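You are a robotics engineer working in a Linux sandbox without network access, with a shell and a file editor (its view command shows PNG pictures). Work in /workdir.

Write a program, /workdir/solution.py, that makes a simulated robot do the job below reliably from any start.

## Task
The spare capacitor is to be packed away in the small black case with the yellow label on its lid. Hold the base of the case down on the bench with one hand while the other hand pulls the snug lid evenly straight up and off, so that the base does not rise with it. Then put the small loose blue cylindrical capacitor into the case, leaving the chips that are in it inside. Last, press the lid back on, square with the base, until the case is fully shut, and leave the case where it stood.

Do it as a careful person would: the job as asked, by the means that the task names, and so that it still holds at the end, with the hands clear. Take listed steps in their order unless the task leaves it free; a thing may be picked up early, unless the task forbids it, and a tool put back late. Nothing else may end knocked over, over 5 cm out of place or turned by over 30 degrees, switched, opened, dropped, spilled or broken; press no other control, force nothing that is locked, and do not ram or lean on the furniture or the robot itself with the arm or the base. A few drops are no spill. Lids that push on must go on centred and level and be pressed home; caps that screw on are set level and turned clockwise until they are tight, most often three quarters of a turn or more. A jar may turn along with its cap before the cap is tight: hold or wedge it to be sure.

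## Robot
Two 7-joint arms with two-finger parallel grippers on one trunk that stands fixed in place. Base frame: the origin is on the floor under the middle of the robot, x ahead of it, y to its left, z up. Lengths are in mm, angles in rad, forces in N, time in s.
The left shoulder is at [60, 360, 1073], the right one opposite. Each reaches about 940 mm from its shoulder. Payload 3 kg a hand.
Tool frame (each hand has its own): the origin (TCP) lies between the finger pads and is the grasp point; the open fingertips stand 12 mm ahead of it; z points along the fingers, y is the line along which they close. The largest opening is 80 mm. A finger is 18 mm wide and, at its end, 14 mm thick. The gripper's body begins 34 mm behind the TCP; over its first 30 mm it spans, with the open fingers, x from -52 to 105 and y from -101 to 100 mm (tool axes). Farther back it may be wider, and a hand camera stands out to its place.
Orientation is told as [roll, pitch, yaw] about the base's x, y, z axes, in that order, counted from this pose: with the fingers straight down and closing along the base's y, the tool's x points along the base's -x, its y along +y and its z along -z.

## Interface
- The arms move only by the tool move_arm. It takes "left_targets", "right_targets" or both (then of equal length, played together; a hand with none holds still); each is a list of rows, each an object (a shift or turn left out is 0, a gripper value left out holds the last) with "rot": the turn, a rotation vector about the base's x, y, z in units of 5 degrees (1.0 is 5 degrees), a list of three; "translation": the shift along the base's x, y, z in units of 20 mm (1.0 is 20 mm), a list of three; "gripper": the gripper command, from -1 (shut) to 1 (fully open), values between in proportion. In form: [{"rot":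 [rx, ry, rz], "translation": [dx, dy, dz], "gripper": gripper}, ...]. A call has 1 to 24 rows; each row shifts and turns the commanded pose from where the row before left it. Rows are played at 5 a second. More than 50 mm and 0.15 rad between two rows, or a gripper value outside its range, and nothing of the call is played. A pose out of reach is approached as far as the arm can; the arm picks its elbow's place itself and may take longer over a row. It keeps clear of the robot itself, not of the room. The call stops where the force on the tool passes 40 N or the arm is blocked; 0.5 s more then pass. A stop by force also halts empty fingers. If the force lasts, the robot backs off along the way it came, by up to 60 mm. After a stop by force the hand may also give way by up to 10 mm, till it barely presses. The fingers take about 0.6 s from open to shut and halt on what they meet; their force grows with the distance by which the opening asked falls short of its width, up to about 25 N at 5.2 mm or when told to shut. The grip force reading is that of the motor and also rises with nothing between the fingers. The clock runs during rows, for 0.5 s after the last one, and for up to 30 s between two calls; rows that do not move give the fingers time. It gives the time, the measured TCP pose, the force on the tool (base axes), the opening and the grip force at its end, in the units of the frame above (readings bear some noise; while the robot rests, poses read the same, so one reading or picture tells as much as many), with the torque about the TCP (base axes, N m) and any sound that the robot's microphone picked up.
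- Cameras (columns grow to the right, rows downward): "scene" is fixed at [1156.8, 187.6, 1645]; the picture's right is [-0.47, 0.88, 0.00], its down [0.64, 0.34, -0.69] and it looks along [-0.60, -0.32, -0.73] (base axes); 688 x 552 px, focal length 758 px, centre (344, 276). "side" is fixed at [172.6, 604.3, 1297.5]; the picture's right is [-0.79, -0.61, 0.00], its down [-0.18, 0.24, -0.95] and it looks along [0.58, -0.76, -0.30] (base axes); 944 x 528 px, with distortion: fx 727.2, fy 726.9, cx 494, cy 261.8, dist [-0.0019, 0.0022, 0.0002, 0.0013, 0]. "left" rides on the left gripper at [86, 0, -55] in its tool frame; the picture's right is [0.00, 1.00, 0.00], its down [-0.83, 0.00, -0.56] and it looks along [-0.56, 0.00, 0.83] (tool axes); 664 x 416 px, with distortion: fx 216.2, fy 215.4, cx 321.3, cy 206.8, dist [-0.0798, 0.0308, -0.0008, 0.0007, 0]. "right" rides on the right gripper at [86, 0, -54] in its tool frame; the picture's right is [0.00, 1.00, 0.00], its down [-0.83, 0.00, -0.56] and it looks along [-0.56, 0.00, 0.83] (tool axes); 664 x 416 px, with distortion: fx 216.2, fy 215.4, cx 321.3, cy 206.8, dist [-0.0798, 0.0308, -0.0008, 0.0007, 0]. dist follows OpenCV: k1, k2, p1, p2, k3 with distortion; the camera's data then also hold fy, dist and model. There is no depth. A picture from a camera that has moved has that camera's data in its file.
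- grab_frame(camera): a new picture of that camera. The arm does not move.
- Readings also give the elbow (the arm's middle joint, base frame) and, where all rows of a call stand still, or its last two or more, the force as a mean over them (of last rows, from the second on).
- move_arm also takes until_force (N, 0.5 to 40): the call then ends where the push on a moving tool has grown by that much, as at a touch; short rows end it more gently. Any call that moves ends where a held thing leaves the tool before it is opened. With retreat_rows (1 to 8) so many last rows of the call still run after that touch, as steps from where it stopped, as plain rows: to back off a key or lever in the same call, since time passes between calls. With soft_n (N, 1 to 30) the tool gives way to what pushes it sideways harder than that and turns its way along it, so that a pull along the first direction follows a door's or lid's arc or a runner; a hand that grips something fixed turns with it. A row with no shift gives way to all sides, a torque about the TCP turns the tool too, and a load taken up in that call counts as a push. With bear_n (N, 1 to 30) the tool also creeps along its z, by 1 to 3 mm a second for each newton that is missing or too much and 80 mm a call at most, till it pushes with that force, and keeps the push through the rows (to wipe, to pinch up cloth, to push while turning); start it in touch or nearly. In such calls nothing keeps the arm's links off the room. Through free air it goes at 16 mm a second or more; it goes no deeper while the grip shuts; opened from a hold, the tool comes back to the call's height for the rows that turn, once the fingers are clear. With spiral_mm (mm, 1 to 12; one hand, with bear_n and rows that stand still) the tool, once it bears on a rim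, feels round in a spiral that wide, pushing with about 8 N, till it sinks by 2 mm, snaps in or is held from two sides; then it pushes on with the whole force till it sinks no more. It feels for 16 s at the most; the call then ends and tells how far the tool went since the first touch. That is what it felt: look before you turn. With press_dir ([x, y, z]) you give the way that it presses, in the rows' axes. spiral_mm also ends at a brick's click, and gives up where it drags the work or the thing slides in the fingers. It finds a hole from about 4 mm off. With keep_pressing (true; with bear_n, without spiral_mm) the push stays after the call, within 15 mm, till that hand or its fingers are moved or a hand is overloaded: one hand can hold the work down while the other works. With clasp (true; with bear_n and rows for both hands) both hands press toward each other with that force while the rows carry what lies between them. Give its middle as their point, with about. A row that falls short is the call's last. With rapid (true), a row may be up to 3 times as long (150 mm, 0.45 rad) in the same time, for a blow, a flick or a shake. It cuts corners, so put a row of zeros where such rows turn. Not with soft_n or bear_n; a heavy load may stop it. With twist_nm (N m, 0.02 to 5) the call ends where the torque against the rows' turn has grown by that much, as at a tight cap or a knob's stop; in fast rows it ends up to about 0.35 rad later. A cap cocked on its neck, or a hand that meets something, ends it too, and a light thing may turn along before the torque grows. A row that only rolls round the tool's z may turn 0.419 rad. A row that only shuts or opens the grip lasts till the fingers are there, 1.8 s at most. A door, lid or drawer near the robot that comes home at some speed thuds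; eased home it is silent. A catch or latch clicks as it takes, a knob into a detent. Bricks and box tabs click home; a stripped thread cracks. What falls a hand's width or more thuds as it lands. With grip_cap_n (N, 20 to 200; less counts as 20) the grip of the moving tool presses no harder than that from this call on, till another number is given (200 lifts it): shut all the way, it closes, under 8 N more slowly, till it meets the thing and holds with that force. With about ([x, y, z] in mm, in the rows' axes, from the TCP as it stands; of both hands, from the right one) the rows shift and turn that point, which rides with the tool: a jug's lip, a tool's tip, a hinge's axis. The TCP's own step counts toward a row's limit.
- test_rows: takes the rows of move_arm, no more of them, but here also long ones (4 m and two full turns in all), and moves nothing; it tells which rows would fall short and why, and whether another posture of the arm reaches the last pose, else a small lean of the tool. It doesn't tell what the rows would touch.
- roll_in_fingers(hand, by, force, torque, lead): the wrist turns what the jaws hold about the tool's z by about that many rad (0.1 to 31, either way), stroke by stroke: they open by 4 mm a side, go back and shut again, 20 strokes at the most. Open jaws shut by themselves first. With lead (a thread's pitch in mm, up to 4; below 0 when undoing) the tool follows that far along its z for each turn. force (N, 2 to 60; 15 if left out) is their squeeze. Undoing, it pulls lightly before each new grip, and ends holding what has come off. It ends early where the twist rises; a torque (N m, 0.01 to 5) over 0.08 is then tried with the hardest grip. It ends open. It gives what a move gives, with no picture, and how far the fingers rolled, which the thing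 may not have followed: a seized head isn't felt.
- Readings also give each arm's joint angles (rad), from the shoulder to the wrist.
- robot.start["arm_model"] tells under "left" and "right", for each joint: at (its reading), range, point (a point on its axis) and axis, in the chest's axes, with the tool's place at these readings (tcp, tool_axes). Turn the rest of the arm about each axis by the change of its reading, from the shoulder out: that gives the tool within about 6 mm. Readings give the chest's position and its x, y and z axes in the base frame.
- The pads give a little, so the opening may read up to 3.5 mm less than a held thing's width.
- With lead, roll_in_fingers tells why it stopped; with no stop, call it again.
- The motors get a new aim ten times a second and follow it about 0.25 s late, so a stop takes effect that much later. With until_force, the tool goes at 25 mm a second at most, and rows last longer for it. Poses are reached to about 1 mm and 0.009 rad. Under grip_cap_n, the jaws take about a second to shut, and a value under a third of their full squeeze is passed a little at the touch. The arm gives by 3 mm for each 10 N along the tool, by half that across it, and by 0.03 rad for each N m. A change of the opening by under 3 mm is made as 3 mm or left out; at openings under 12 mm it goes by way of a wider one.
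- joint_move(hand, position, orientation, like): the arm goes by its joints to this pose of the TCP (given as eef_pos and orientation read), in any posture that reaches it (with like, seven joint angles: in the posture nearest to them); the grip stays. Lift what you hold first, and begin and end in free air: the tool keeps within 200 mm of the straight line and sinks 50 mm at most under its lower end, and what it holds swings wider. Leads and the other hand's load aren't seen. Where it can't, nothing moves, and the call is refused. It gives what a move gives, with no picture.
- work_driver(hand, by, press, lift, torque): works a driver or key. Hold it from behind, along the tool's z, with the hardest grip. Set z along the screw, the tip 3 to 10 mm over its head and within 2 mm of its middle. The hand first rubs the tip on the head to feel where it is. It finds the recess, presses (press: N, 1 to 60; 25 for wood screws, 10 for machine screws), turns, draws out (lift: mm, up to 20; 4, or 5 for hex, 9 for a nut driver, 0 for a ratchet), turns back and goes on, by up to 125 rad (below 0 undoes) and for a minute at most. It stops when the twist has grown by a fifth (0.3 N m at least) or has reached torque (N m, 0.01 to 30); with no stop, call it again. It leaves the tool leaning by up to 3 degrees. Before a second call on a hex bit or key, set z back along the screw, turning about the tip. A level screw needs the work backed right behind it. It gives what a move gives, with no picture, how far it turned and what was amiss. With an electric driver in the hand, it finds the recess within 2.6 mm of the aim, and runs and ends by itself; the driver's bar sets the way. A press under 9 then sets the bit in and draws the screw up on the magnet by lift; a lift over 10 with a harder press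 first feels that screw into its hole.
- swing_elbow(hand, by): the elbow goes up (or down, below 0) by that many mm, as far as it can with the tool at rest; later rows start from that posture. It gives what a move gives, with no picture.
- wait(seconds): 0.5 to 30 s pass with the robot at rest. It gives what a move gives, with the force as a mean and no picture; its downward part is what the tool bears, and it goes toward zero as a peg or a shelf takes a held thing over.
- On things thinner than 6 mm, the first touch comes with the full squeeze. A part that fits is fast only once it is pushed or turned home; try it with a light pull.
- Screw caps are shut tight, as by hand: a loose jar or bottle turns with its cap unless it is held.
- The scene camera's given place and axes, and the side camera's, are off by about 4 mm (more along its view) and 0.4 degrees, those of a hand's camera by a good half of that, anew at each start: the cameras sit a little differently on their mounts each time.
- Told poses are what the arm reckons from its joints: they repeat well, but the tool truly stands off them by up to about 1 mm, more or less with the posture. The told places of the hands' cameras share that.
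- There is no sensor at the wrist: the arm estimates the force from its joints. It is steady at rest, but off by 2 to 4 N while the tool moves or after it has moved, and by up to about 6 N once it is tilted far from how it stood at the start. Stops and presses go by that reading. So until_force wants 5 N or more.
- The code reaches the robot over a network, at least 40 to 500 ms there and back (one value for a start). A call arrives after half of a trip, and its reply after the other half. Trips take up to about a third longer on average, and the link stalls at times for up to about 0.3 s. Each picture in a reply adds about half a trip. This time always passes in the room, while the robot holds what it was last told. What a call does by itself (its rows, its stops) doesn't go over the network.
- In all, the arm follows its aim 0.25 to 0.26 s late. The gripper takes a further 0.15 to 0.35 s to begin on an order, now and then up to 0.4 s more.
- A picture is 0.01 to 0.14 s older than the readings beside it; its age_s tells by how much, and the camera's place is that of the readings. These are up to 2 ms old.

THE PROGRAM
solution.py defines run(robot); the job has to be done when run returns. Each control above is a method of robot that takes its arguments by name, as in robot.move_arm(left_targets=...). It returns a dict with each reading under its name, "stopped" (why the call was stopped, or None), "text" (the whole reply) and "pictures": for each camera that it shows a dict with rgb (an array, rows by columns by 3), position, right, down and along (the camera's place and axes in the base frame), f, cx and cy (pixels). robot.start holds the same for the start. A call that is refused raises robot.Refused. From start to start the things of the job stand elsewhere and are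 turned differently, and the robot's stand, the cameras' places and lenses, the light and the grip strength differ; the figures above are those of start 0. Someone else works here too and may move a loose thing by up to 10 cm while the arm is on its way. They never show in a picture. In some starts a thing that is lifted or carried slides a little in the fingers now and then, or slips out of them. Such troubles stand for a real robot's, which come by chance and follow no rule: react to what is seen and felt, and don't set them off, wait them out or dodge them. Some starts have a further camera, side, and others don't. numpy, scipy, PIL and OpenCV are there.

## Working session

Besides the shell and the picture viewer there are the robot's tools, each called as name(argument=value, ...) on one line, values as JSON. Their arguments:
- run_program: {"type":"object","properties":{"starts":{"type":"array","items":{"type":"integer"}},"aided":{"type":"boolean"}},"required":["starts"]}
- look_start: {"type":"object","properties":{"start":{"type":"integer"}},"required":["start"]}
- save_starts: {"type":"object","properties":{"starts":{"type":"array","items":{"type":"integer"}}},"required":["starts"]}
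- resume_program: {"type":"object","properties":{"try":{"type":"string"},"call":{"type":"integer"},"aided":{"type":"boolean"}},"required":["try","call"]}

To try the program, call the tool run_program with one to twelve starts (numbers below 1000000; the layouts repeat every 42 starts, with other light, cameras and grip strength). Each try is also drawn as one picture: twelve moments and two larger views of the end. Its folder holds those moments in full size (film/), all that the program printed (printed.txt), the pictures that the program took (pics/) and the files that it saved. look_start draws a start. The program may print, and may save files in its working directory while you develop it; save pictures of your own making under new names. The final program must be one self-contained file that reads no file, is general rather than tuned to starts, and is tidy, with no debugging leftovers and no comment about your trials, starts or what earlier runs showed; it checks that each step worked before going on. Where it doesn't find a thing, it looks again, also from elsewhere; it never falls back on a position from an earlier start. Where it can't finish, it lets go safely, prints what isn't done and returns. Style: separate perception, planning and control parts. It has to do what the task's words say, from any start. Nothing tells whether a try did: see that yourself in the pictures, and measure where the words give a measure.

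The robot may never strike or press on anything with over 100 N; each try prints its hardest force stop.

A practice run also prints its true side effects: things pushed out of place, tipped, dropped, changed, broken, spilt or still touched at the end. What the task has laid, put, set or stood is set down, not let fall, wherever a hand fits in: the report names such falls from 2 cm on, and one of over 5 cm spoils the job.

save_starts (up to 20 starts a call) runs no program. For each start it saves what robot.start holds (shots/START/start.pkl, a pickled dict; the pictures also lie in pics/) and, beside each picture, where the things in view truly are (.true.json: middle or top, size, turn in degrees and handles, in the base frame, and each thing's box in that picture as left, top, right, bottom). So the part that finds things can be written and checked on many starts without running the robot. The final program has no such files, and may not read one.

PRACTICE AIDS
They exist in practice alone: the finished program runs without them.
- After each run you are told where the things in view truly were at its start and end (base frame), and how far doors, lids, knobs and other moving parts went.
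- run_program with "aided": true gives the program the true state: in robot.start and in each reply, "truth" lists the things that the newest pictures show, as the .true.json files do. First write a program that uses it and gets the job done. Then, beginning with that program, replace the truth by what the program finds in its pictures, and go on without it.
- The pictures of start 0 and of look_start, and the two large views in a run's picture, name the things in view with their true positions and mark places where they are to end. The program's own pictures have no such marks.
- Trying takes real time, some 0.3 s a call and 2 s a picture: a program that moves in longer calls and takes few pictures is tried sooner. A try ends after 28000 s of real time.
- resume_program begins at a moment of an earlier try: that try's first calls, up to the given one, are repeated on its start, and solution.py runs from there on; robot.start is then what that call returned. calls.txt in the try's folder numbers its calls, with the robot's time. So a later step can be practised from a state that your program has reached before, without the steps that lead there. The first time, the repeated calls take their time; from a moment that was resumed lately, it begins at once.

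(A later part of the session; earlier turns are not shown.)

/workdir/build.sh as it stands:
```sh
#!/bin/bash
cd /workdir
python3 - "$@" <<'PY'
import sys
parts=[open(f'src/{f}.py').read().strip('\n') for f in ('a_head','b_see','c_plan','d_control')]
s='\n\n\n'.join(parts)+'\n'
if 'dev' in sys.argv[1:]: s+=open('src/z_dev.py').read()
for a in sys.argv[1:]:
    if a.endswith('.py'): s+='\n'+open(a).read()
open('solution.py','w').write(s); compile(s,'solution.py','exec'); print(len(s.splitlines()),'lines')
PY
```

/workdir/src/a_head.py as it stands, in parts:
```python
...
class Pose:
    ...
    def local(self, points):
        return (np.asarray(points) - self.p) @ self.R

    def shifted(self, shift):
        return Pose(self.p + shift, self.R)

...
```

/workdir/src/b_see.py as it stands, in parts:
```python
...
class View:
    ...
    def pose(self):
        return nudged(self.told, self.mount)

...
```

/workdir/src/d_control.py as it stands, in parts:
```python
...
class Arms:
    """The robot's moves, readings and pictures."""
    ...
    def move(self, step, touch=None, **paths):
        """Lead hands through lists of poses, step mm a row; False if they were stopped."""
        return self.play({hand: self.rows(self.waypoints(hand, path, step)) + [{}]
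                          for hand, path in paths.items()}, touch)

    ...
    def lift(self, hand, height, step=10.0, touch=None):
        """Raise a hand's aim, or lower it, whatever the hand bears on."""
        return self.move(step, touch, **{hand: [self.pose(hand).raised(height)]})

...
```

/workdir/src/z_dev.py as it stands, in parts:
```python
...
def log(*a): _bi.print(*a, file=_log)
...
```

```bash
cd /workdir && cat runs/010_start9/log.txt | cut -c1-260
```

```text
        T black chip case [778.  49. 870.   0.   0.]
        T spare capacitor [ 764. -240.  855.  -32.    0.]
        T chip case lid [779.  49. 896.   0.   0.]
   ~ find_case [779.21  47.69 847.84] rot [-0.    0.    0.06] [1.   1.   0.94 0.82]
  #5 t6 travel<hop | L [779.3, 110.1, 1003.9] F[-0.1, -0.6, -0.1] o79.9 g0.0 | R [748.7, -99.0, 972.5] F[-1.4, -0.7, -1.3] o79.9 g0.1
   ~ confirm [779.21  47.69 847.84] -> [778.09  48.48 849.06] rot [-0.  0.  0.] [1.   1.   0.99 0.37]
   ~ find_capacitors [(array([ 768.68, -244.03]), 150, 0)]
  #10 t9 grip<grip_case | L [779.3, 110.5, 1003.9] F[-1.0, -0.8, 0.0] o23.8 g0.1
  #11 t10 travel<grip_case | L [778.5, 49.9, 934.0] F[-0.1, -1.7, -0.1] o23.8 g0.0 | R [763.1, -62.7, 910.2] F[1.0, -1.7, -0.1] o79.9 g0.2
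  #12 t12 settle<grip_case | L [777.4, 50.5, 923.9] F[-0.2, -0.8, 0.3] o23.8 g0.0
  #13 t14 lift<grip_case | L [777.7, 50.3, 917.1] F[-0.5, -1.3, 1.1] o23.8 g0.1 STOP: stopped in row 8 (left hand): the force on the tool changed by as much as was asked; the commanded pose now lies on the row's line, as far along as the tool got
  #14 t16 lift<grip_case | L [777.5, 50.3, 924.5] F[0.3, -2.0, -0.8] o23.8 g0.2
  #15 t17 grip<grip_case | L [777.7, 50.3, 925.0] F[1.0, -2.0, -0.2] o79.7 g0.1
   ~ confirm [778.09  48.48 850.12] -> [778.5   48.53 850.02] rot [ 0.    0.   -0.03] [1.   0.94]
  #18 t20 settle<grip_case | L [778.7, 50.7, 905.6] F[0.4, -1.5, 0.9] o79.7 g0.0
  #19 t22 grip<grip_case | L [778.8, 50.7, 905.7] F[0.5, -1.6, 0.6] o57.0 g42.0
  #20 t23 travel<hold_base | R [778.2, -32.2, 885.2] F[-2.3, -0.5, 0.1] o79.9 g0.0
  #21 t26 settle<hold_base | R [778.1, 2.2, 877.0] F[-0.9, 0.3, -2.4] o79.9 g0.1
  #22 t27 settle<hold_base | R [779.2, 2.4, 875.8] F[-1.3, -0.4, -0.5] o79.9 g0.1
  #23 t28 grip<hold_base | R [778.7, 2.5, 875.8] F[-1.9, 0.3, -1.1] o56.6 g42.0
  #24 t30 lift<pull_lid | R [778.7, 2.5, 875.8] F[-2.3, 0.3, 2.0] o56.6 g42.1
  #25 t30 lift<pull_lid | R [778.8, 2.5, 875.7] F[-4.1, 1.0, 7.2] o56.6 g42.1
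  #26 t32 lift<pull_lid | R [779.0, 2.5, 875.7] F[-4.8, -0.4, 10.5] o56.6 g41.7
  #27 t32 lift<pull_lid | R [779.2, 2.7, 875.6] F[-6.5, -0.8, 15.8] o56.6 g41.9
  #28 t34 lift<pull_lid | L [779.0, 50.9, 905.8] F[5.5, -1.8, -0.9] o57.0 g41.9
  #29 t35 lift<pull_lid | L [778.2, 50.6, 910.6] F[0.2, -2.2, -0.8] o57.0 g42.0 TEXT: heard: pop
        T black chip case [780.  49. 870.   0.   0.]
        T chip case lid [778.  49. 901.   0.   0.]
  #30 t36 pull_lid<open_case | L [778.9, 50.0, 919.5] F[-0.1, -2.1, 0.1] o57.0 g41.7
        T chip case lid [779.  48. 910.   0.   0.]
  #31 t37 lift<pull_lid | R [779.2, 2.3, 875.8] F[0.3, 0.1, -0.7] o56.6 g42.0
  #32 t38 grip<release_base | R [779.1, 2.4, 875.7] F[0.2, 0.2, -1.2] o79.5 g0.0
  #33 t40 travel<release_base | R [778.2, -37.2, 895.8] F[0.1, 0.0, -0.6] o79.5 g0.1
  #34 t42 travel<carry_lid | L [778.2, 225.7, 885.9] F[-0.2, -1.7, -0.4] o57.0 g41.5
        T chip case lid [778. 224. 876.   0.   0.]
        T spare chip1 [779.  28. 880.   5.   0.]
        T spare chip2 [780.  70. 880.  -4.   0.]
   ~ find_held_lid [778.51 223.73 876.83] rot [0.13 0.34 0.09] change [0.8  0.13 0.61] [0.79 0.73 0.71 0.7 ]
   ~ grip_depth 12.0
   ~ find_base [779.47  48.23 850.04] rot [0.   0.   0.04] [1.   1.   0.46 0.28]
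   ~ find_bed 1.0
   ~ lies_in_case False
  #43 test every row is in reach
  #44 t50 travel<hop | R [774.3, -154.6, 965.1] F[-0.7, 1.4, -1.3] o79.5 g0.0
        T spare chip1 [780.  70. 880.  -4.   0.]
        T spare chip2 [779.  28. 880.   5.   0.]
  #45 t54 travel<hop | R [770.8, -244.0, 955.5] F[-0.5, 1.5, 0.4] o79.5 g0.1
  #46 t56 grip<take_capacitor | R [770.8, -244.0, 955.5] F[-0.5, 1.5, 0.4] o24.4 g0.1
   ~ find_capacitors [(array([ 769.22, -241.85]), 147, 0)]
  #48 t59 settle<take_capacitor | R [769.6, -242.1, 908.0] F[-0.4, 1.2, 2.3] o24.4 g0.0
        T spare capacitor [ 769. -296.  855.   -9.   11.]
   ~ find_capacitors [(array([ 775.19, -296.79]), -8, -1)]
## Trying again: the capacitor is no longer where it was.
  #50 test every row is in reach
  #51 t65 travel<hop | R [773.8, -293.9, 965.2] F[-0.5, 2.1, -0.3] o24.4 g0.1
  #52 t67 travel<hop | R [774.3, -298.0, 956.3] F[-2.7, 1.2, 0.5] o24.4 g0.0
  #53 t67 grip<take_capacitor | R [774.3, -298.0, 956.3] F[-2.6, 1.2, 0.5] o24.4 g0.1
   ~ find_capacitors [(array([ 777.56, -297.27]), 174, 0), (array([1003.56,  -82.24]), 23, 0)]
  #55 t71 settle<take_capacitor | R [776.8, -296.8, 907.5] F[-1.9, 1.0, -0.1] o24.4 g0.1
   ~ find_capacitors [(array([ 777.8 , -297.08]), 170, 1)]
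  #57 t74 settle<take_capacitor | R [777.4, -297.3, 880.7] F[-1.2, 1.1, 1.3] o24.4 g0.0
   ~ find_capacitors [(array([ 777.6 , -296.73]), -9, -1)]
  #59 t76 settle<take_capacitor | R [776.8, -296.3, 865.1] F[-0.9, 0.5, -1.0] o24.4 g0.1
  #60 t77 settle<take_capacitor | R [777.0, -296.8, 866.3] F[-1.5, 1.3, -0.8] o24.4 g0.1
  #61 t78 grip<take_capacitor | R [777.0, -296.8, 866.3] F[-0.9, 1.6, -0.2] o8.5 g42.0
        T spare capacitor [ 769. -296.  856.   -3.    9.]
  #62 t80 travel<lay_capacitor | R [776.8, -297.4, 913.5] F[-1.6, -0.4, -0.3] o8.5 g42.3
        T spare capacitor [ 769. -297.  903.   -2.    9.]
  #63 t82 travel<lay_capacitor | R [776.3, -261.7, 913.9] F[-1.4, 1.3, 1.1] o0.0 g29.9 STOP: stopped in row 3 (right hand): the held thing left the tool; the commanded pose is now the measured one
        T spare capacitor [ 710. -299.  855.   26.   34.]
## Trying again: a move was cut short: stopped in row 3 (right hand): the held thing left the tool; the commanded pose is now the measured one.
  #64 t87 travel<hop | R [779.9, -76.4, 976.0] F[-0.5, 0.4, -2.0] o0.0 g30.3
        T spare chip1 [779.  28. 880.   5.   0.]
        T spare chip2 [780.  70. 880.  -4.   0.]
  #65 t88 travel<hop | R [779.9, -76.5, 976.0] F[-0.4, 0.3, -1.9] o0.0 g29.5
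  #66 t89 travel<watch_base | R [780.0, -38.2, 895.2] F[-0.4, 0.7, -0.9] o0.0 g29.4
   ~ find_base [779.55  48.09 850.09] rot [0.  0.  0.1] [1.   1.   0.46 0.26]
   ~ find_bed 1.0
   ~ lies_in_case False
   ~ find_capacitors [(array([ 716.54, -297.22]), 26, 0)]
  #75 test every row is in reach
  #76 t96 travel<hop | R [718.8, -286.5, 965.3] F[-0.3, 1.5, 0.0] o0.0 g30.2
        T spare chip1 [780.  70. 880.  -4.   0.]
        T spare chip2 [779.  28. 880.   5.   0.]
  #77 t98 travel<hop | R [715.7, -298.3, 956.2] F[-0.7, 0.7, -1.5] o0.0 g29.6
  #78 t99 grip<take_capacitor | R [715.7, -298.2, 956.1] F[-0.7, 0.7, -1.6] o23.9 g0.0
   ~ find_capacitors [(array([ 718.05, -294.98]), 29, 0)]
  #80 t103 settle<take_capacitor | R [718.2, -295.1, 908.5] F[-1.0, 1.1, -0.9] o23.9 g0.1
   ~ find_capacitors [(array([ 718.77, -294.39]), 25, -1)]
  #82 t106 settle<take_capacitor | R [717.5, -294.3, 880.8] F[-1.4, 0.8, 2.2] o23.9 g0.0
  #83 t106 settle<take_capacitor | R [718.1, -295.7, 880.3] F[0.3, 0.9, 0.3] o23.9 g0.1
  #84 t108 settle<take_capacitor | R [718.4, -294.3, 880.0] F[-0.4, -0.4, 1.1] o23.9 g0.0
   ~ find_capacitors [(array([ 718.4, -294. ]), 25, 0)]
  #86 t110 settle<take_capacitor | R [717.7, -294.5, 866.0] F[-0.1, 0.5, 0.2] o23.9 g0.1
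  #87 t111 grip<take_capacitor | R [717.8, -294.5, 866.0] F[-0.5, -0.7, -0.1] o8.4 g42.1
        T spare capacitor [ 711. -299.  856.   31.   27.]
  #88 t113 travel<lay_capacitor | R [717.3, -294.5, 912.8] F[-0.3, 2.0, 0.5] o8.4 g42.3
        T spare capacitor [ 710. -299.  903.   32.   27.]
  #89 t115 travel<lay_capacitor | R [737.0, -185.0, 912.9] F[-1.1, -1.1, 0.8] o0.0 g32.8 STOP: stopped in row 8 (right hand): the held thing left the tool; the commanded pose is now the measured one
        T spare capacitor [ 759. -226.  858. -137.   16.]
## Trying again: a move was cut short: stopped in row 8 (right hand): the held thing left the tool; the commanded pose is now the measured one.
  #90 t120 travel<hop | R [767.7, -105.4, 974.0] F[-0.9, 1.5, -0.9] o0.0 g32.6
        T spare capacitor [ 758. -227.  855. -137.   11.]
  #91 t123 travel<hop | R [779.0, -77.1, 977.2] F[-1.5, -1.0, -0.7] o0.0 g32.6
        T spare chip1 [779.  28. 880.   5.   0.]
        T spare chip2 [780.  70. 880.  -4.   0.]
  #92 t124 travel<watch_base | R [779.5, -37.7, 896.1] F[-0.3, 0.7, -1.3] o0.0 g32.7
   ~ find_base [779.59  48.11 850.12] rot [0.   0.   0.05] [1.   1.   0.46 0.26]
   ~ find_bed 1.0
   ~ lies_in_case False
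   ~ find_capacitors [(array([ 753.77, -233.02]), 41, 0)]
  #101 test every row is in reach
  #102 t132 travel<hop | R [756.2, -209.3, 964.8] F[-0.2, 1.9, 1.0] o0.0 g33.0
        T spare chip1 [780.  70. 880.  -4.   0.]
        T spare chip2 [779.  28. 880.   5.   0.]
  #103 t133 travel<hop | R [752.2, -232.5, 956.0] F[-1.6, 1.0, 1.4] o0.0 g32.8
  #104 t134 grip<take_capacitor | R [752.2, -232.5, 956.0] F[-1.8, 1.0, 1.4] o23.9 g0.0
   ~ find_capacitors [(array([ 754.43, -230.69]), 46, 0)]
  #106 t138 settle<take_capacitor | R [754.0, -231.6, 907.8] F[-0.7, 1.2, -0.3] o23.9 g0.1
   ~ find_capacitors [(array([ 755.28, -230.53]), 44, 1)]
  #108 t141 settle<take_capacitor | R [754.8, -231.3, 879.6] F[-0.7, 0.9, 0.5] o23.9 g0.1
   ~ find_capacitors [(array([ 754.97, -230.21]), 42, 1)]
  #110 t143 settle<take_capacitor | R [754.8, -230.8, 866.8] F[-1.7, -1.5, 1.7] o23.9 g0.1
  #111 t144 settle<take_capacitor | R [754.3, -229.8, 865.5] F[-0.6, 0.0, 0.3] o23.9 g0.0
  #112 t145 settle<take_capacitor | R [754.9, -231.0, 866.7] F[-1.6, 1.2, -0.1] o23.9 g0.1
  #113 t146 grip<take_capacitor | R [754.9, -230.9, 866.6] F[-1.6, 1.2, -0.1] o8.5 g42.0
        T spare capacitor [ 759. -227.  856. -145.   10.]
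  #114 t148 travel<lay_capacitor | R [754.2, -231.0, 913.3] F[-1.0, 0.5, 1.3] o8.5 g42.0
        T spare capacitor [ 759. -228.  902. -145.   10.]
  #115 t151 travel<lay_capacitor | R [773.8, -61.8, 913.7] F[0.9, 0.8, 0.5] o0.0 g32.5 STOP: stopped in row 14 (right hand): the held thing left the tool; the commanded pose is now the measured one
        T spare capacitor [756. -60. 855.  73. 169.]
        T spare chip1 [779.  28. 880.   5.   0.]
        T spare chip2 [780.  70. 880.  -4.   0.]
## Trying again: a move was cut short: stopped in row 14 (right hand): the held thing left the tool; the commanded pose is now the measured one.
  #116 t157 travel<hop | R [778.2, -73.3, 971.9] F[-0.8, 0.9, 0.3] o0.0 g31.9
  #117 t160 travel<hop | R [780.6, -79.1, 975.9] F[-1.8, 0.4, -1.3] o0.0 g32.3
  #118 t162 travel<watch_base | R [779.8, -38.1, 896.4] F[0.1, -0.3, -0.3] o0.0 g32.2
   ~ find_base [779.56  48.22 850.08] rot [-0.    0.    0.08] [1.   1.   0.46 0.28]
   ~ find_bed 1.0
   ~ lies_in_case False
   ~ find_capacitors []
  #127 t169 travel<hop | R [690.5, -102.9, 999.2] F[-0.3, 0.8, 0.5] o0.0 g32.7
        T spare chip1 [780.  70. 880.  -4.   0.]
        T spare chip2 [779.  28. 880.   5.   0.]
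   ~ find_capacitors [(array([756.62, -56.97]), 71, 0)]
  #132 test every row is in reach
  #133 t173 travel<hop | R [756.1, -56.0, 955.5] F[0.0, 1.1, 0.0] o0.0 g32.1
        T spare chip1 [779.  28. 880.   5.   0.]
        T spare chip2 [780.  70. 880.  -4.   0.]
  #134 t174 grip<take_capacitor | R [756.1, -56.0, 955.5] F[-0.1, 1.1, 0.1] o23.9 g0.0
   ~ find_capacitors [(array([758.56, -52.58]), 74, 0), (array([1003.06,  -92.46]), 15, 0)]
  #136 t178 settle<take_capacitor | R [759.7, -51.5, 908.1] F[-0.5, 0.6, 0.1] o23.9 g0.0
  #137 t179 settle<take_capacitor | R [758.8, -51.5, 907.2] F[0.3, 0.7, 0.5] o23.9 g0.1
   ~ find_capacitors [(array([758.5 , -52.41]), 72, -1)]
  #139 t182 settle<take_capacitor | R [758.4, -51.6, 879.8] F[0.0, 0.7, 0.9] o23.9 g0.1
   ~ find_capacitors [(array([758.12, -52.53]), 74, -1)]
  #141 t184 settle<take_capacitor | R [758.7, -51.2, 866.8] F[-1.0, 1.4, -0.6] o23.9 g0.0
  #142 t185 settle<take_capacitor | R [758.6, -51.8, 865.3] F[-1.4, 0.8, -0.2] o23.9 g0.1
  #143 t186 grip<take_capacitor | R [758.5, -51.5, 865.5] F[-1.4, 1.1, -0.1] o8.5 g42.0
  #144 t188 travel<lay_capacitor | R [758.2, -52.2, 912.2] F[-1.9, 1.1, 1.4] o8.5 g42.7
        T spare capacitor [756. -61. 902.  74. 169.]
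  #145 t192 travel<lay_capacitor | R [773.5, 49.7, 911.8] F[-0.5, 0.7, 0.2] o8.5 g42.0
        T spare capacitor [784.  50. 902. 180. 167.]
        T spare chip1 [780.  70. 880.  -4.   0.]
        T spare chip2 [779.  28. 880.   5.   0.]
  #146 t194 settle<lay_capacitor | R [773.1, 50.1, 898.6] F[-2.3, 0.7, 0.9] o8.5 g41.4
        T spare capacitor [783.  50. 889. 180. 167.]
  #147 t195 settle<lay_capacitor | R [772.0, 48.4, 898.0] F[0.9, 1.0, 0.9] o8.5 g41.6
        T spare capacitor [ 782.   49.  889. -180.  167.]
        T spare chip1 [779.  28. 880.   5.   0.]
        T spare chip2 [780.  70. 880.  -4.   0.]
  #148 t196 settle<lay_capacitor | R [772.9, 50.2, 898.1] F[0.2, 1.1, 0.3] o8.5 g42.1
        T spare capacitor [783.  50. 889. 180. 167.]
        T spare chip1 [780.  70. 880.  -4.   0.]
        T spare chip2 [779.  28. 880.   5.   0.]
  #149 t197 grip<lay_capacitor | R [772.9, 50.2, 898.2] F[0.1, 1.1, 0.3] o18.5 g0.2
        T spare capacitor [ 785.   49.  883. -179.  169.]
  #150 t199 travel<lay_capacitor | R [772.7, 49.0, 927.6] F[-0.6, 0.9, 0.5] o18.5 g0.1
        T spare chip1 [779.  28. 880.   5.   0.]
        T spare chip2 [780.  70. 880.  -4.   0.]
  #151 t204 travel<hop | R [777.2, -20.4, 972.5] F[-0.7, 0.7, -0.6] o18.5 g0.0
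  #152 t209 travel<hop | R [781.3, -77.1, 978.2] F[-1.7, 0.7, -0.4] o18.5 g0.0
  #153 t211 travel<watch_base | R [780.1, -38.2, 896.4] F[0.9, -0.5, -1.6] o18.5 g0.0
   ~ find_base [779.52  48.25 850.08] rot [-0.    0.    0.05] [1.   1.   0.46 0.25]
   ~ find_bed -3.0
   ~ lies_in_case True
  #158 t213 travel<carry_lid | L [779.5, 164.0, 919.2] F[1.1, -1.2, -0.6] o57.0 g42.2
        T chip case lid [779. 162. 910.   0.   0.]
   ~ find_held_lid [779.56 162.06 910.11] rot [ 0.02 -0.05  0.01] change [-0.31  0.   -0.02] [1.   0.84 0.74 0.42]
   ~ grip_depth 11.9
  #163 t215 travel<carry_lid | L [779.5, 164.2, 919.2] F[1.0, -1.3, -0.7] o57.0 g41.4
   ~ find_base [779.47  48.27 850.09] rot [-0.    0.    0.09] [1.   0.95 0.91 0.25]
  #168 t218 travel<carry_lid | L [779.4, 50.1, 919.0] F[0.5, -1.2, 0.3] o57.0 g42.4
        T chip case lid [779.  48. 909.   0.   0.]
        T spare chip1 [780.  70. 880.  -4.   0.]
        T spare chip2 [779.  28. 880.   5.   0.]
   ~ find_held_lid [779.17  47.91 909.39] rot [ 0.46 -0.09 -0.05] change [-0.26  0.11 -0.51] [0.83 0.73 0.59 0.54]
   ~ grip_depth 11.5
  #173 t221 settle<press_lid | L [779.4, 50.7, 909.6] F[0.1, -0.6, 1.0] o57.0 g41.8
        T chip case lid [779.  49. 900.   0.   1.]
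  #174 t222 lift<press_lid | L [779.4, 50.8, 907.4] F[0.5, -1.0, 1.0] o57.0 g41.9
        T chip case lid [779.  49. 898.   0.   1.]
  #175 t223 lift<press_lid | L [780.0, 50.5, 906.7] F[-0.3, -0.9, 6.4] o57.0 g42.1
  #176 t224 lift<press_lid | L [780.0, 50.5, 906.6] F[0.4, -0.6, 9.8] o57.0 g41.6
  #177 t226 lift<press_lid | L [779.9, 50.5, 905.7] F[-0.9, -0.5, 13.5] o57.0 g41.7 TEXT: heard: snap
        T chip case lid [780.  49. 896.   0.   0.]
  #178 t227 lift<press_lid | L [778.6, 51.0, 905.8] F[0.2, -0.7, 2.4] o57.0 g41.7
  #179 t228 travel<leave_case | R [779.5, -77.6, 976.4] F[-0.8, 0.7, -0.8] o18.5 g0.0
  #180 t229 grip<withdraw | L [778.7, 50.9, 906.0] F[0.0, -0.5, 0.8] o79.9 g0.1
  #181 t232 travel<withdraw | L [779.3, 110.7, 1006.4] F[-0.5, -2.0, 0.3] o79.9 g0.0
## The capacitor is in the case, and the case is shut where it stood.
```

```bash
cd /workdir && for s in 0 1 2 3 4 5 6 7 8; do echo == $s; grep -n -E "capacitor" runs/009_start$s/log.txt | grep -v find_cap | cut -c1-200 | head -22; done
```

```text
== 0
2:        T spare capacitor [ 868. -161.  855.  110.    0.]
44:  #33 t42 travel<pick_capacitor | R [815.8, -124.2, 972.4] F[-1.7, 0.0, -1.1] o79.6 g0.0
47:  #34 t46 travel<pick_capacitor | R [862.4, -155.2, 976.8] F[-0.5, -0.6, -0.2] o79.6 g0.1
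49:## capacitor Capacitor(centre=array([ 864.54, -153.96,  854.43]), yaw=np.float64(1.9634197111957508), leads=0) 1
52:  #37 t48 travel<pick_capacitor | R [865.5, -155.3, 917.2] F[-0.1, -1.0, -0.2] o79.6 g0.1
54:## capacitor Capacitor(centre=array([ 864.59, -154.  ,  854.43]), yaw=np.float64(1.8974090149604401), leads=-1) 1
55:  #39 t49 grip<pick_capacitor | R [864.8, -154.8, 917.3] F[0.2, -0.9, -0.2] o24.3 g0.0
56:  #40 t51 travel<pick_capacitor | R [865.1, -155.7, 883.7] F[-0.1, -0.7, -0.2] o24.3 g0.1
57:  #41 t52 settle<pick_capacitor | R [863.8, -154.6, 867.5] F[0.4, 0.0, -0.4] o24.3 g0.1
58:  #42 t54 settle<pick_capacitor | R [865.5, -155.2, 867.8] F[-0.1, -0.7, -0.6] o24.3 g0.0
59:  #43 t55 grip<pick_capacitor | R [865.5, -155.0, 868.2] F[0.1, -0.2, 0.5] o8.7 g24.8
60:        T spare capacitor [ 871. -163.  855.  120.   17.]
61:  #44 t56 travel<lay_capacitor | R [864.1, -155.4, 914.7] F[-1.1, -0.7, -2.4] o8.7 g25.0
62:        T spare capacitor [ 870. -163.  901.  120.   17.]
64:  #46 t60 travel<lay_capacitor | R [726.4, 50.2, 914.5] F[-0.5, -0.3, -0.2] o8.7 g25.1
65:        T spare capacitor [735.  50. 900. 177.  16.]
67:  #48 t62 settle<lay_capacitor | R [726.8, 50.6, 897.9] F[0.2, 0.0, 0.7] o8.7 g25.2
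68:        T spare capacitor [735.  50. 884. 178.  15.]
69:  #49 t63 grip<lay_capacitor | R [726.8, 50.7, 898.0] F[0.3, 0.0, 0.7] o18.8 g0.0
70:        T spare capacitor [737.  50. 883. 178.  11.]
71:  #50 t65 travel<lay_capacitor | R [726.8, 50.1, 937.7] F[-0.2, 0.4, -1.1] o18.8 g0.1
== 1
2:        T spare capacitor [ 722. -186.  855.   61.    0.]
43:  #31 t42 travel<pick_capacitor | R [734.2, -153.8, 973.8] F[1.5, 2.0, -2.3] o79.5 g0.1
46:  #32 t44 travel<pick_capacitor | R [725.0, -181.5, 975.0] F[-1.2, 3.7, -2.8] o79.5 g0.1
48:## capacitor Capacitor(centre=array([ 726.98, -179.72,  854.72]), yaw=np.float64(1.124836646989285), leads=0) 1
51:  #35 t46 travel<pick_capacitor | R [726.3, -180.8, 916.5] F[-0.9, 2.0, -1.9] o79.5 g0.1
53:## capacitor Capacitor(centre=array([ 727.01, -179.34,  854.72]), yaw=np.float64(1.0478140536204787), leads=-1) 1
54:  #37 t48 grip<pick_capacitor | R [726.3, -180.8, 916.6] F[-0.9, 1.9, -1.7] o23.4 g0.0
55:  #38 t49 travel<pick_capacitor | R [726.8, -180.2, 882.1] F[0.2, 1.5, -0.2] o23.4 g0.1
56:  #39 t51 settle<pick_capacitor | R [726.8, -180.2, 866.0] F[-0.9, 1.2, -0.2] o23.4 g0.1
57:  #40 t52 grip<pick_capacitor | R [726.8, -180.1, 866.1] F[-0.7, 1.3, -0.1] o8.6 g40.2
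58:        T spare capacitor [ 724. -187.  855.   68.   12.]
59:  #41 t54 travel<lay_capacitor | R [726.0, -181.0, 913.8] F[-0.6, 2.0, -2.9] o8.6 g40.2
60:        T spare capacitor [ 723. -188.  902.   67.   11.]
62:  #43 t59 travel<lay_capacitor | R [771.8, 98.8, 913.7] F[-0.7, -0.9, 2.3] o8.6 g40.2
63:        T spare capacitor [780.  99. 902. 180.  12.]
65:  #45 t61 settle<lay_capacitor | R [772.7, 99.9, 899.0] F[-0.7, 1.2, 2.5] o8.6 g40.1
66:        T spare capacitor [ 781.  100.  887. -180.   12.]
67:  #46 t62 grip<lay_capacitor | R [772.7, 99.9, 899.0] F[-0.9, 1.2, 2.4] o18.5 g0.1
68:        T spare capacitor [ 783.   99.  883. -179.   11.]
69:  #47 t64 travel<lay_capacitor | R [772.8, 99.4, 938.4] F[0.0, 0.5, 1.0] o18.5 g0.0
== 2
2:        T spare capacitor [ 717.   -4.  855. -170.    0.]
42:  #31 t41 travel<pick_capacitor | R [717.1, -11.9, 972.0] F[-1.3, 2.1, 0.1] o79.5 g0.0
43:  #32 t46 travel<pick_capacitor | R [710.0, -5.1, 975.8] F[0.2, 1.0, -0.1] o79.5 g0.1
45:## capacitor Capacitor(centre=array([710.12,  -4.57, 856.17]), yaw=np.float64(0.184966599003653), leads=0) 1
48:  #35 t47 travel<pick_capacitor | R [709.6, -5.1, 917.2] F[-0.7, 0.5, 0.3] o79.5 g0.0
50:## capacitor Capacitor(centre=array([709.95,  -4.7 , 856.17]), yaw=np.float64(3.2833768967243167), leads=-1) 1
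51:  #37 t49 grip<pick_capacitor | R [709.6, -5.0, 917.4] F[-0.8, 0.6, 0.3] o24.0 g0.0
52:  #38 t50 travel<pick_capacitor | R [709.6, -4.6, 882.8] F[0.3, 0.8, 0.8] o24.0 g0.1
53:  #39 t52 settle<pick_capacitor | R [709.7, -5.0, 866.7] F[-0.5, 0.8, 0.1] o24.0 g0.0
54:  #40 t54 grip<pick_capacitor | R [709.7, -5.0, 866.8] F[-0.5, 1.1, -0.4] o8.4 g34.8
55:        T spare capacitor [ 717.   -4.  855. -172.    4.]
56:  #41 t55 travel<lay_capacitor | R [709.0, -3.9, 914.1] F[-0.9, 0.7, 0.2] o8.4 g35.2
57:        T spare capacitor [ 717.   -3.  903. -172.    4.]
59:  #43 t57 travel<lay_capacitor | R [722.7, 97.9, 913.9] F[-2.3, 0.3, -0.7] o8.4 g35.3
60:        T spare capacitor [730.  98. 902. 180.   5.]
62:  #45 t59 settle<lay_capacitor | R [720.8, 99.2, 898.7] F[-0.7, 1.3, 0.5] o8.4 g34.6
63:        T spare capacitor [729.  99. 887. 180.   4.]
66:  #46 t60 settle<lay_capacitor | R [722.0, 97.9, 898.9] F[0.4, 1.1, 0.1] o8.4 g34.9
69:  #47 t61 settle<lay_capacitor | R [721.0, 99.0, 899.0] F[-0.8, 0.6, 1.0] o8.4 g34.9
72:  #48 t62 grip<lay_capacitor | R [721.0, 98.9, 899.0] F[-0.8, 0.5, 1.0] o19.5 g0.0
73:        T spare capacitor [732.  98. 883. 178.  11.]
74:  #49 t64 travel<lay_capacitor | R [721.7, 99.4, 938.9] F[-0.6, 0.5, -1.0] o19.5 g0.0
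== 3
2:        T spare capacitor [845. -21. 855.  67.   0.]
46:  #33 t46 travel<pick_capacitor | R [846.3, -17.8, 976.1] F[-0.1, -2.1, -1.3] o79.6 g0.1
48:## capacitor Capacitor(centre=array([848.  , -15.33, 853.69]), yaw=np.float64(1.1930503893855053), leads=0) 1
51:  #36 t52 travel<pick_capacitor | R [848.5, -15.1, 916.5] F[0.6, -1.5, -0.6] o79.6 g0.0
52:  #37 t53 travel<pick_capacitor | R [848.5, -15.3, 916.1] F[0.8, -0.8, -0.3] o79.6 g0.1
54:## capacitor Capacitor(centre=array([849.28, -10.63, 853.69]), yaw=np.float64(1.130063311323645), leads=0) 1
57:  #40 t55 travel<pick_capacitor | R [849.8, -10.4, 916.0] F[-0.4, -0.7, -0.5] o79.6 g0.0
59:## capacitor Capacitor(centre=array([849.14, -11.69, 853.69]), yaw=np.float64(1.1492802553408048), leads=0) 1
60:  #42 t57 grip<pick_capacitor | R [849.9, -10.5, 916.1] F[-0.4, -0.6, -1.2] o23.6 g0.2
61:  #43 t59 travel<pick_capacitor | R [849.6, -10.3, 881.9] F[1.0, 0.3, -0.7] o23.6 g0.0
62:  #44 t61 settle<pick_capacitor | R [849.4, -11.2, 865.4] F[0.1, 0.0, 2.5] o23.6 g0.0
63:  #45 t62 grip<pick_capacitor | R [849.4, -11.2, 865.7] F[0.6, 0.1, 0.7] o8.6 g34.0
64:        T spare capacitor [844. -21. 856.  60.   5.]
65:  #46 t64 travel<lay_capacitor | R [850.4, -10.7, 912.5] F[-1.3, 0.4, -1.4] o8.6 g33.7
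66:        T spare capacitor [845. -21. 903.  60.   5.]
68:  #48 t68 travel<lay_capacitor | R [815.2, 91.6, 913.1] F[1.3, -0.8, -0.3] o8.6 g33.8
69:        T spare capacitor [806.  90. 901.   7.   9.]
73:  #50 t70 settle<lay_capacitor | R [814.9, 91.7, 897.2] F[-0.6, 0.0, 1.3] o8.6 g33.8
74:        T spare capacitor [806.  90. 886.   7.   9.]
75:  #51 t71 settle<lay_capacitor | R [815.1, 91.7, 898.3] F[-1.6, -0.1, 0.5] o8.6 g33.8
76:  #52 t72 grip<lay_capacitor | R [815.1, 91.6, 898.3] F[-1.6, -0.1, 0.6] o18.6 g0.0
77:        T spare capacitor [805.  90. 883.   4.  11.]
== 4
2:        T spare capacitor [ 806. -220.  855.   13.    0.]
52:  #34 t47 travel<pick_capacitor | R [815.2, -131.7, 970.1] F[-0.3, 2.3, -1.2] o79.5 g0.0
55:  #35 t52 travel<pick_capacitor | R [814.9, -219.4, 974.0] F[0.0, 1.4, -1.5] o79.5 g0.1
57:## capacitor Capacitor(centre=array([ 811.48, -219.12,  853.82]), yaw=np.float64(0.17601640993336), leads=0) 1
60:  #38 t54 travel<pick_capacitor | R [811.8, -218.2, 916.2] F[-0.2, 0.4, -1.1] o79.5 g0.1
62:## capacitor Capacitor(centre=array([ 811.33, -219.03,  853.82]), yaw=np.float64(0.2256501182857952), leads=-1) 1
63:  #40 t56 grip<pick_capacitor | R [811.8, -218.3, 916.4] F[-0.3, 0.4, -0.9] o24.4 g0.0
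64:  #41 t57 travel<pick_capacitor | R [811.1, -220.0, 882.2] F[-1.1, -0.8, -1.7] o24.4 g0.2
65:  #42 t59 settle<pick_capacitor | R [811.5, -218.1, 865.7] F[-0.8, 0.9, -0.8] o24.4 g0.1
66:  #43 t60 settle<pick_capacitor | R [812.0, -219.1, 865.8] F[-0.2, 1.2, -0.8] o24.4 g0.1
67:  #44 t61 settle<pick_capacitor | R [811.5, -219.5, 866.6] F[-1.0, 0.6, -1.3] o24.4 g0.1
68:  #45 t62 grip<pick_capacitor | R [811.5, -219.5, 866.6] F[-0.9, 0.7, -1.0] o8.4 g30.5
69:        T spare capacitor [ 806. -220.  855.   13.    5.]
70:  #46 t64 travel<lay_capacitor | R [811.5, -219.1, 913.2] F[-0.4, 1.9, -2.2] o8.4 g31.1
71:        T spare capacitor [ 806. -220.  901.   13.    6.]
73:  #48 t67 travel<lay_capacitor | R [819.3, 90.5, 912.6] F[-0.9, 0.4, -2.0] o8.4 g31.2
74:        T spare capacitor [815.  91. 900.   1.   8.]
78:  #50 t70 settle<lay_capacitor | R [819.1, 90.6, 898.8] F[0.0, 0.8, -0.6] o8.4 g31.1
79:        T spare capacitor [815.  91. 886.   0.   8.]
80:  #51 t71 grip<lay_capacitor | R [819.1, 90.6, 898.9] F[0.1, 0.6, -0.6] o19.5 g0.0
81:        T spare capacitor [817.  92. 883.   2.  11.]
82:  #52 t72 travel<lay_capacitor | R [818.2, 91.2, 937.7] F[0.3, 0.2, -1.8] o19.5 g0.1
== 5
2:        T spare capacitor [ 845. -192.  855.  103.    0.]
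48:  #35 t50 travel<pick_capacitor | R [825.9, -115.8, 972.2] F[-1.3, 1.0, -0.9] o79.6 g0.0
51:  #36 t53 travel<pick_capacitor | R [841.7, -187.6, 976.0] F[-0.8, 0.3, -0.4] o79.6 g0.2
53:## capacitor Capacitor(centre=array([ 844.34, -184.41,  854.08]), yaw=np.float64(1.808473542473756), leads=0) 1
56:  #39 t55 travel<pick_capacitor | R [844.8, -184.1, 916.6] F[-0.7, 1.4, -1.4] o79.6 g0.0
58:## capacitor Capacitor(centre=array([ 844.19, -184.28,  854.08]), yaw=np.float64(1.7944186961186208), leads=-1) 1
59:  #41 t57 grip<pick_capacitor | R [844.8, -184.0, 916.2] F[-0.8, 1.3, -1.2] o24.5 g0.1
60:  #42 t58 travel<pick_capacitor | R [844.1, -184.5, 882.4] F[-0.6, 2.5, -0.9] o24.5 g0.1
61:  #43 t60 settle<pick_capacitor | R [843.9, -184.5, 866.1] F[-1.6, 1.4, -0.3] o24.5 g0.1
62:  #44 t61 grip<pick_capacitor | R [843.9, -184.4, 866.2] F[-1.6, 1.4, -0.1] o8.7 g29.7
63:        T spare capacitor [ 847. -192.  855.  111.   10.]
64:  #45 t63 travel<lay_capacitor | R [844.0, -184.6, 913.7] F[-0.5, 1.2, -0.4] o8.7 g30.6
65:        T spare capacitor [ 847. -192.  903.  111.   10.]
67:  #47 t67 travel<lay_capacitor | R [791.9, 133.7, 914.1] F[-2.9, -1.3, 0.6] o8.7 g30.3
68:        T spare capacitor [ 801.  135.  905. -173.   15.]
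70:  #49 t69 settle<lay_capacitor | R [790.6, 133.4, 898.3] F[-2.1, 0.4, 0.5] o8.7 g29.4
71:        T spare capacitor [ 801.  135.  889. -173.   15.]
72:  #50 t70 grip<lay_capacitor | R [790.7, 133.3, 898.3] F[-2.1, 0.4, 0.5] o18.6 g0.1
73:        T spare capacitor [ 806.  135.  883. -172.   11.]
74:  #51 t72 travel<lay_capacitor | R [790.6, 132.5, 938.2] F[-2.0, -0.4, -1.5] o18.6 g0.1
117:        T spare capacitor [ 836.  151.  883. -172.   11.]
== 6
2:        T spare capacitor [788.  15. 855.  54.   0.]
43:  #32 t50 travel<pick_capacitor | R [762.2, -21.3, 968.6] F[0.3, -0.3, 0.4] o79.6 g0.0
44:  #33 t55 travel<pick_capacitor | R [792.7, 20.2, 972.7] F[1.2, -4.5, -0.1] o79.6 g0.0
46:## capacitor Capacitor(centre=array([790.44,  18.17, 852.7 ]), yaw=np.float64(0.9381333371400524), leads=0) 1
49:  #36 t58 travel<pick_capacitor | R [790.5, 17.9, 913.7] F[1.3, -1.9, 0.2] o79.6 g0.1
51:## capacitor Capacitor(centre=array([789.74,  17.94, 852.7 ]), yaw=np.float64(0.9180022703124489), leads=0) 1
52:  #38 t60 grip<pick_capacitor | R [790.4, 18.1, 914.0] F[1.3, -1.7, 0.3] o23.5 g0.1
53:  #39 t62 travel<pick_capacitor | R [788.8, 17.6, 879.2] F[1.8, -1.9, 3.3] o23.5 g0.0
54:  #40 t64 settle<pick_capacitor | R [789.9, 18.7, 863.6] F[1.4, -2.1, 2.4] o23.5 g0.0
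55:  #41 t65 settle<pick_capacitor | R [789.3, 17.4, 863.4] F[1.6, -1.8, 1.0] o23.5 g0.1
56:  #42 t67 grip<pick_capacitor | R [789.4, 17.5, 863.6] F[1.6, -1.8, 0.9] o8.6 g32.9
57:        T spare capacitor [786.  16. 855.  32.   3.]
58:  #43 t69 travel<lay_capacitor | R [789.4, 17.1, 910.3] F[2.2, -2.8, 1.2] o8.6 g33.3
59:        T spare capacitor [785.  16. 902.  32.   3.]
61:  #45 t71 travel<lay_capacitor | R [729.3, 49.7, 909.9] F[1.4, -1.7, 0.9] o8.6 g33.1
62:        T spare capacitor [724.  51. 902.   0.   6.]
66:  #47 t74 settle<lay_capacitor | R [728.9, 50.1, 895.5] F[1.5, -2.1, -0.3] o8.6 g33.1
67:        T spare capacitor [723.  51. 887.   0.   6.]
68:  #48 t75 settle<lay_capacitor | R [728.8, 49.0, 895.0] F[1.1, -0.4, 1.8] o8.6 g33.5
69:  #49 t76 grip<lay_capacitor | R [728.9, 49.2, 894.9] F[1.4, 0.2, 3.4] o18.5 g0.1
70:        T spare capacitor [723.  51. 883.   0.  11.]
71:  #50 t78 travel<lay_capacitor | R [729.1, 49.7, 934.1] F[1.3, -1.9, -1.0] o18.7 g0.0
== 7
2:        T spare capacitor [ 842. -187.  855.   14.    0.]
46:  #33 t48 travel<pick_capacitor | R [817.5, -116.8, 972.1] F[-3.3, 0.3, 1.5] o79.5 g0.1
49:  #34 t52 travel<pick_capacitor | R [848.1, -190.7, 976.6] F[-1.9, 1.0, 1.5] o79.5 g0.0
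51:## capacitor Capacitor(centre=array([ 847.47, -183.75,  856.69]), yaw=np.float64(0.2389850982173768), leads=0) 1
54:  #37 t55 travel<pick_capacitor | R [848.6, -183.4, 918.1] F[-2.7, 1.5, 1.9] o79.5 g0.1
56:## capacitor Capacitor(centre=array([ 846.71, -184.44,  856.69]), yaw=np.float64(0.25373755865765707), leads=0) 1
57:  #39 t57 grip<pick_capacitor | R [848.5, -183.3, 918.3] F[-2.8, 1.6, 2.0] o24.3 g0.1
58:  #40 t59 travel<pick_capacitor | R [847.6, -184.1, 883.9] F[-1.7, -0.5, 2.7] o24.3 g0.0
59:  #41 t61 settle<pick_capacitor | R [847.1, -184.3, 868.8] F[-2.2, -0.4, 1.4] o24.3 g0.1
60:  #42 t62 settle<pick_capacitor | R [848.2, -183.9, 867.9] F[-0.9, -0.1, 0.8] o24.3 g0.2
61:  #43 t63 grip<pick_capacitor | R [848.3, -183.9, 868.9] F[-1.3, 0.0, 2.9] o8.3 g29.1
62:        T spare capacitor [ 842. -185.  855.   15.    0.]
63:  #44 t65 travel<lay_capacitor | R [847.9, -184.5, 915.0] F[-1.6, 0.0, 0.0] o8.3 g29.0
64:        T spare capacitor [ 842. -186.  901.   14.    0.]
66:  #46 t69 travel<lay_capacitor | R [776.1, 97.8, 915.1] F[-0.6, -1.4, 2.3] o8.3 g29.0
67:        T spare capacitor [771.  98. 901.   0.   6.]
71:  #48 t71 settle<lay_capacitor | R [775.4, 97.4, 900.6] F[-0.9, 0.7, 0.9] o8.3 g29.2
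72:        T spare capacitor [770.  97. 886.   0.   5.]
73:  #49 t72 grip<lay_capacitor | R [775.4, 97.4, 900.5] F[-0.9, 0.7, 0.9] o19.4 g0.1
74:        T spare capacitor [772.  98. 883.   0.  11.]
75:  #50 t74 travel<lay_capacitor | R [776.0, 98.3, 940.6] F[-1.4, 1.1, 1.2] o19.4 g0.1
112:        T spare capacitor [774.  99. 883.   0.  11.]
== 8
2:        T spare capacitor [ 786.  -96.  855. -100.    0.]
50:  #37 t44 travel<pick_capacitor | R [784.0, -104.3, 975.6] F[1.6, 2.9, 2.8] o79.5 g0.1
54:## capacitor Capacitor(centre=array([ 784.43, -103.13,  853.62]), yaw=np.float64(1.359813387021929), leads=0) 1
57:  #40 t46 travel<pick_capacitor | R [784.5, -102.2, 915.4] F[2.8, 0.5, 1.8] o79.5 g0.0
59:## capacitor Capacitor(centre=array([ 784.16, -103.42,  853.62]), yaw=np.float64(1.3828440165324094), leads=1) 1
60:  #42 t47 grip<pick_capacitor | R [784.5, -102.2, 915.7] F[2.9, 0.6, 1.6] o24.4 g0.0
61:  #43 t49 travel<pick_capacitor | R [783.8, -103.6, 881.8] F[1.3, 1.7, 1.0] o24.4 g0.0
62:  #44 t50 settle<pick_capacitor | R [784.7, -103.1, 866.3] F[0.4, 1.6, 0.7] o24.4 g0.0
63:  #45 t52 grip<pick_capacitor | R [784.7, -103.2, 866.3] F[0.5, 1.4, 0.7] o8.7 g36.1
64:        T spare capacitor [785. -96. 855. -94.   7.]
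65:  #46 t54 travel<lay_capacitor | R [783.9, -103.3, 912.6] F[0.3, 2.2, 0.3] o8.7 g35.8
66:        T spare capacitor [785. -97. 901. -94.   9.]
68:  #48 t59 travel<lay_capacitor | R [798.6, 11.7, 912.6] F[2.5, 1.7, 3.0] o8.7 g36.1
69:        T spare capacitor [803.  16. 901.  78.  51.]
72:  #49 t63 travel<lay_capacitor | R [809.2, 98.3, 913.3] F[4.1, 1.1, 2.1] o8.7 g35.9
73:        T spare capacitor [ 816.  100.  903. -175.   10.]
77:  #51 t65 settle<lay_capacitor | R [807.1, 101.1, 897.5] F[4.4, 3.0, 4.1] o8.7 g35.8
78:        T spare capacitor [ 814.  102.  887. -174.   11.]
79:  #52 t66 settle<lay_capacitor | R [807.6, 99.8, 897.6] F[3.9, 3.5, 2.9] o8.7 g36.7
80:  #53 t68 grip<lay_capacitor | R [807.6, 99.8, 897.6] F[3.7, 3.5, 2.8] o18.5 g0.1
81:        T spare capacitor [ 815.  102.  883. -172.   11.]
82:  #54 t69 travel<lay_capacitor | R [806.5, 100.1, 938.4] F[3.1, 1.2, 1.6] o18.5 g0.1
```

```bash
cd /workdir && grep -n -A28 "def lay_capacitor\|def carry_capacitor\|def pack_capacitor" src_v1/d_control.py | head -120; grep -n "TIP_CLEAR" src_v1/*.py; cat runs/010_start9/calls.txt | sed -n 55,70p | cut -c1-400
```

```text
233:    def lay_capacitor(self, pick):
234-        arms = self.arms
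235-        _, release = plan_release(self.base, self.bed, pick.pitch)
236-        leads = self.capacitor.leads * np.sign(flat_pose(UP, self.capacitor.yaw).R[:, 0] @ pick.pose.R[:, 0])
237-        across = self.base.R[:, 0]
238-        release = release.shifted(-5 * leads * np.sign(release.R[:, 0] @ across) * across)
239-        lifted = pick.pose.raised(CARRY_HEIGHT)
240-        above = release.raised(lifted.p[2] - release.p[2])
241-        arms.travel(12.0, right=[lifted])
242-        arms.look("right")
243-        arms.travel(25.0, right=[above])
244-        arms.look("right")
245-        arms.settle("right", release)
246-        arms.grip("right", RELEASE_OPENING)
247-        arms.travel(10.0, right=[release.raised(40)])
248-        arms.look("right")
249-
250-    # ---- Shutting the case ----
251-
252-    def shut_case(self):
253-        arms = self.arms
254-        arms.travel(right=[arms.pose("right").raised(40), self.base @ BASE_GRIP.shifted([0, -70, 90])])
255-        arms.grip("right", 80)
256-        arms.travel(right=[self.base @ BASE_GRIP.shifted([0, -40, 20])])
257-        views = arms.look()
258-        self.base = fit_outline(views, BASE_SHAPE, self.base, FLAT_SPREAD)
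259-        right = [view for view in views if view.camera == "right"][0]
260-        print("base", self.base.p, self.base.yaw, list(find_cans(right, self.base.p[2] + FOAM_TOP + CAN_RADIUS)))
261-        grip = self.base @ self.lid_in_hand.inverse()
55 71.1 s move_arm
56 71.2 s grab_frame
57 74.0 s move_arm
58 74.1 s grab_frame
59 76.3 s move_arm
60 77.3 s move_arm
61 78.5 s move_arm
62 80.1 s move_arm
63 81.5 s move_arm
64 86.9 s move_arm
65 87.7 s move_arm
66 89.3 s move_arm
67 89.4 s grab_frame
68 89.6 s grab_frame
69 89.8 s grab_frame
70 90.0 s grab_frame
```

```bash
cd /workdir && cat exp5.py | head -30; cat > exp6.py <<'EOF'
def _run(robot):
    arms = Arms.__new__(Arms); arms.robot = robot; arms.reading = robot.start; arms.cameras=['right']; arms.mounts={}; arms.sounds=''
    def rel():
        r = robot.grab_frame(camera='right')
        for t in r.get('truth') or []:
            if 'capacitor' in t['name']:
                log('   rel', arms.pose('right').local(np.array(t['centre'], float)), t.get('yaw'), t.get('tilt'))
    rel()
    arms.lift('right', 47, 12.0); rel()
    for k in range(10):
        ok = arms.move(20.0, right=[arms.pose('right').shifted([0, 25, 0])]); rel()
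        if not ok: break
EOF
./build.sh dev exp6.py
```

```text
def _run(robot):
    a=Arms(robot)
    p=a.pose('right'); goal=Pose([844.0,-118.0,868],p.R)
    a.move(10,right=[goal])
    for i in range(14):
        a.play({'right':[{'translation':[0,0,-0.5/20]}]})
    a.move(5,right=[goal]); a.move(5,right=[goal])
    a.play({'right':[{'translation':[0,0,-0.5/20]}]*16},5)
    a.move(5,right=[goal]); a.move(5,right=[goal])
    a.play({'right':[{'translation':[0,0,-1/20]}]*10},5)
    a.move(5,right=[goal]); a.move(5,right=[goal])
    a.play({'right':[{'translation':[0,0,-2/20]}]*5},5)
    for z in (866.5,867.5,868.5):
        a.move(5,right=[Pose([844.0,-118.0,z],p.R)]);a.move(5,right=[Pose([844.0,-118.0,z],p.R)])
        a.grip('right',0); a.lift('right',10); a.look('right'); a.lift('right',-10,2); a.grip('right',24)
1487 lines
```

resume_program(try="010_start9", call=61, aided=true)

```text
start 9: the program ran to its end; ended at 82 s after 5 calls; force stops 0; side effects: esd case/cap is still touched; picture: runs/011_start9/film.png
truly, at the start (base frame, mm): black chip case middle [778.0, 49.0, 870.0], turned 0.0 degrees; spare capacitor middle [764.0, -240.0, 855.0], turned -32.0 degrees; chip case lid middle [779.0, 49.0, 896.0], turned 0.0 degrees
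truly, at the end (base frame, mm): black chip case middle [780.0, 49.0, 870.0], turned 0.0 degrees; spare capacitor middle [695.0, -239.0, 855.0], turned 9.0 degrees; chip case lid middle [778.0, 224.0, 876.0], turned 0.0 degrees; spare chip middle [780.0, 70.0, 880.0], turned -4.0 degrees; pliers middle [963.0, 292.0, 858.0], turned -70.0 degrees; spare chip middle [779.0, 28.0, 880.0], turned 5.0 degrees; new relay middle [986.0, -203.0, 863.0], turned -96.0 degrees; old relay middle [994.0, -303.0, 861.0], turned 15.0 degrees; old relay middle [1016.0, -301.0, 861.0], turned -135.0 degrees; control board middle [1015.0, -181.0, 869.0], turned -96.0 degrees; iron cord middle [1026.0, 96.0, 856.0]; preheater dial middle [961.0, 444.0, 874.0], turned to 0.0 degrees (shut 0.0, open 240.0); cover flap middle [1072.0, -191.0, 880.0], turned to -0.0 degrees (shut 0.0, open 110.0); silicone work mat middle [1068.0, -262.0, 857.0], turned -90.0 degrees; red test clip middle [962.0, -528.0, 858.0], turned -90.0 degrees; old toothbrush middle [1050.0, -456.0, 861.0], turned -118.0 degrees
truly, parts that move: cover flap turns from 0 (shut) to 110 (open) degrees: -0 at the start, -0 to -0 on the way, -0 at the end; preheater dial turns from 0 (shut) to 240 (open) degrees: 0 at the start, 0 to 0 on the way, 0 at the end
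```

```bash
cd /workdir && cat runs/011_start9/log.txt | cut -c1-220; ls runs/011_start9/pics; cat runs/011_start9/printed.txt
```

```text
        T black chip case [780.  49. 870.   0.   0.]
        T spare capacitor [ 769. -296.  856.   -3.    9.]
        T chip case lid [778. 224. 876.   0.   0.]
   rel [ 4.97  0.19 12.08] -3.0 9
  #2 t80 lift | R [776.5, -296.6, 913.7] F[-0.7, 0.3, 0.0] o8.5 g42.4
        T spare capacitor [ 769. -296.  903.   -3.    9.]
   rel [ 4.52  0.29 12.27] -3.0 9
  #4 t82  | R [776.4, -271.7, 914.2] F[-1.2, 1.5, 1.2] o0.0 g29.9 STOP: stopped in row 3 (right hand): the held thing left the tool; the commanded pose is now the measured one
        T spare capacitor [ 697. -248.  855.    9.  135.]
        T spare capacitor [ 696. -243.  855.    9.   78.]
        T spare chip1 [780.  70. 880.  -4.   0.]
        T spare chip2 [779.  28. 880.   5.   0.]
   rel [63.62 25.37 78.11] 9.0 78
075_right.json
075_right.png
077_right.json
077_right.png
080_right.json
080_right.png
```

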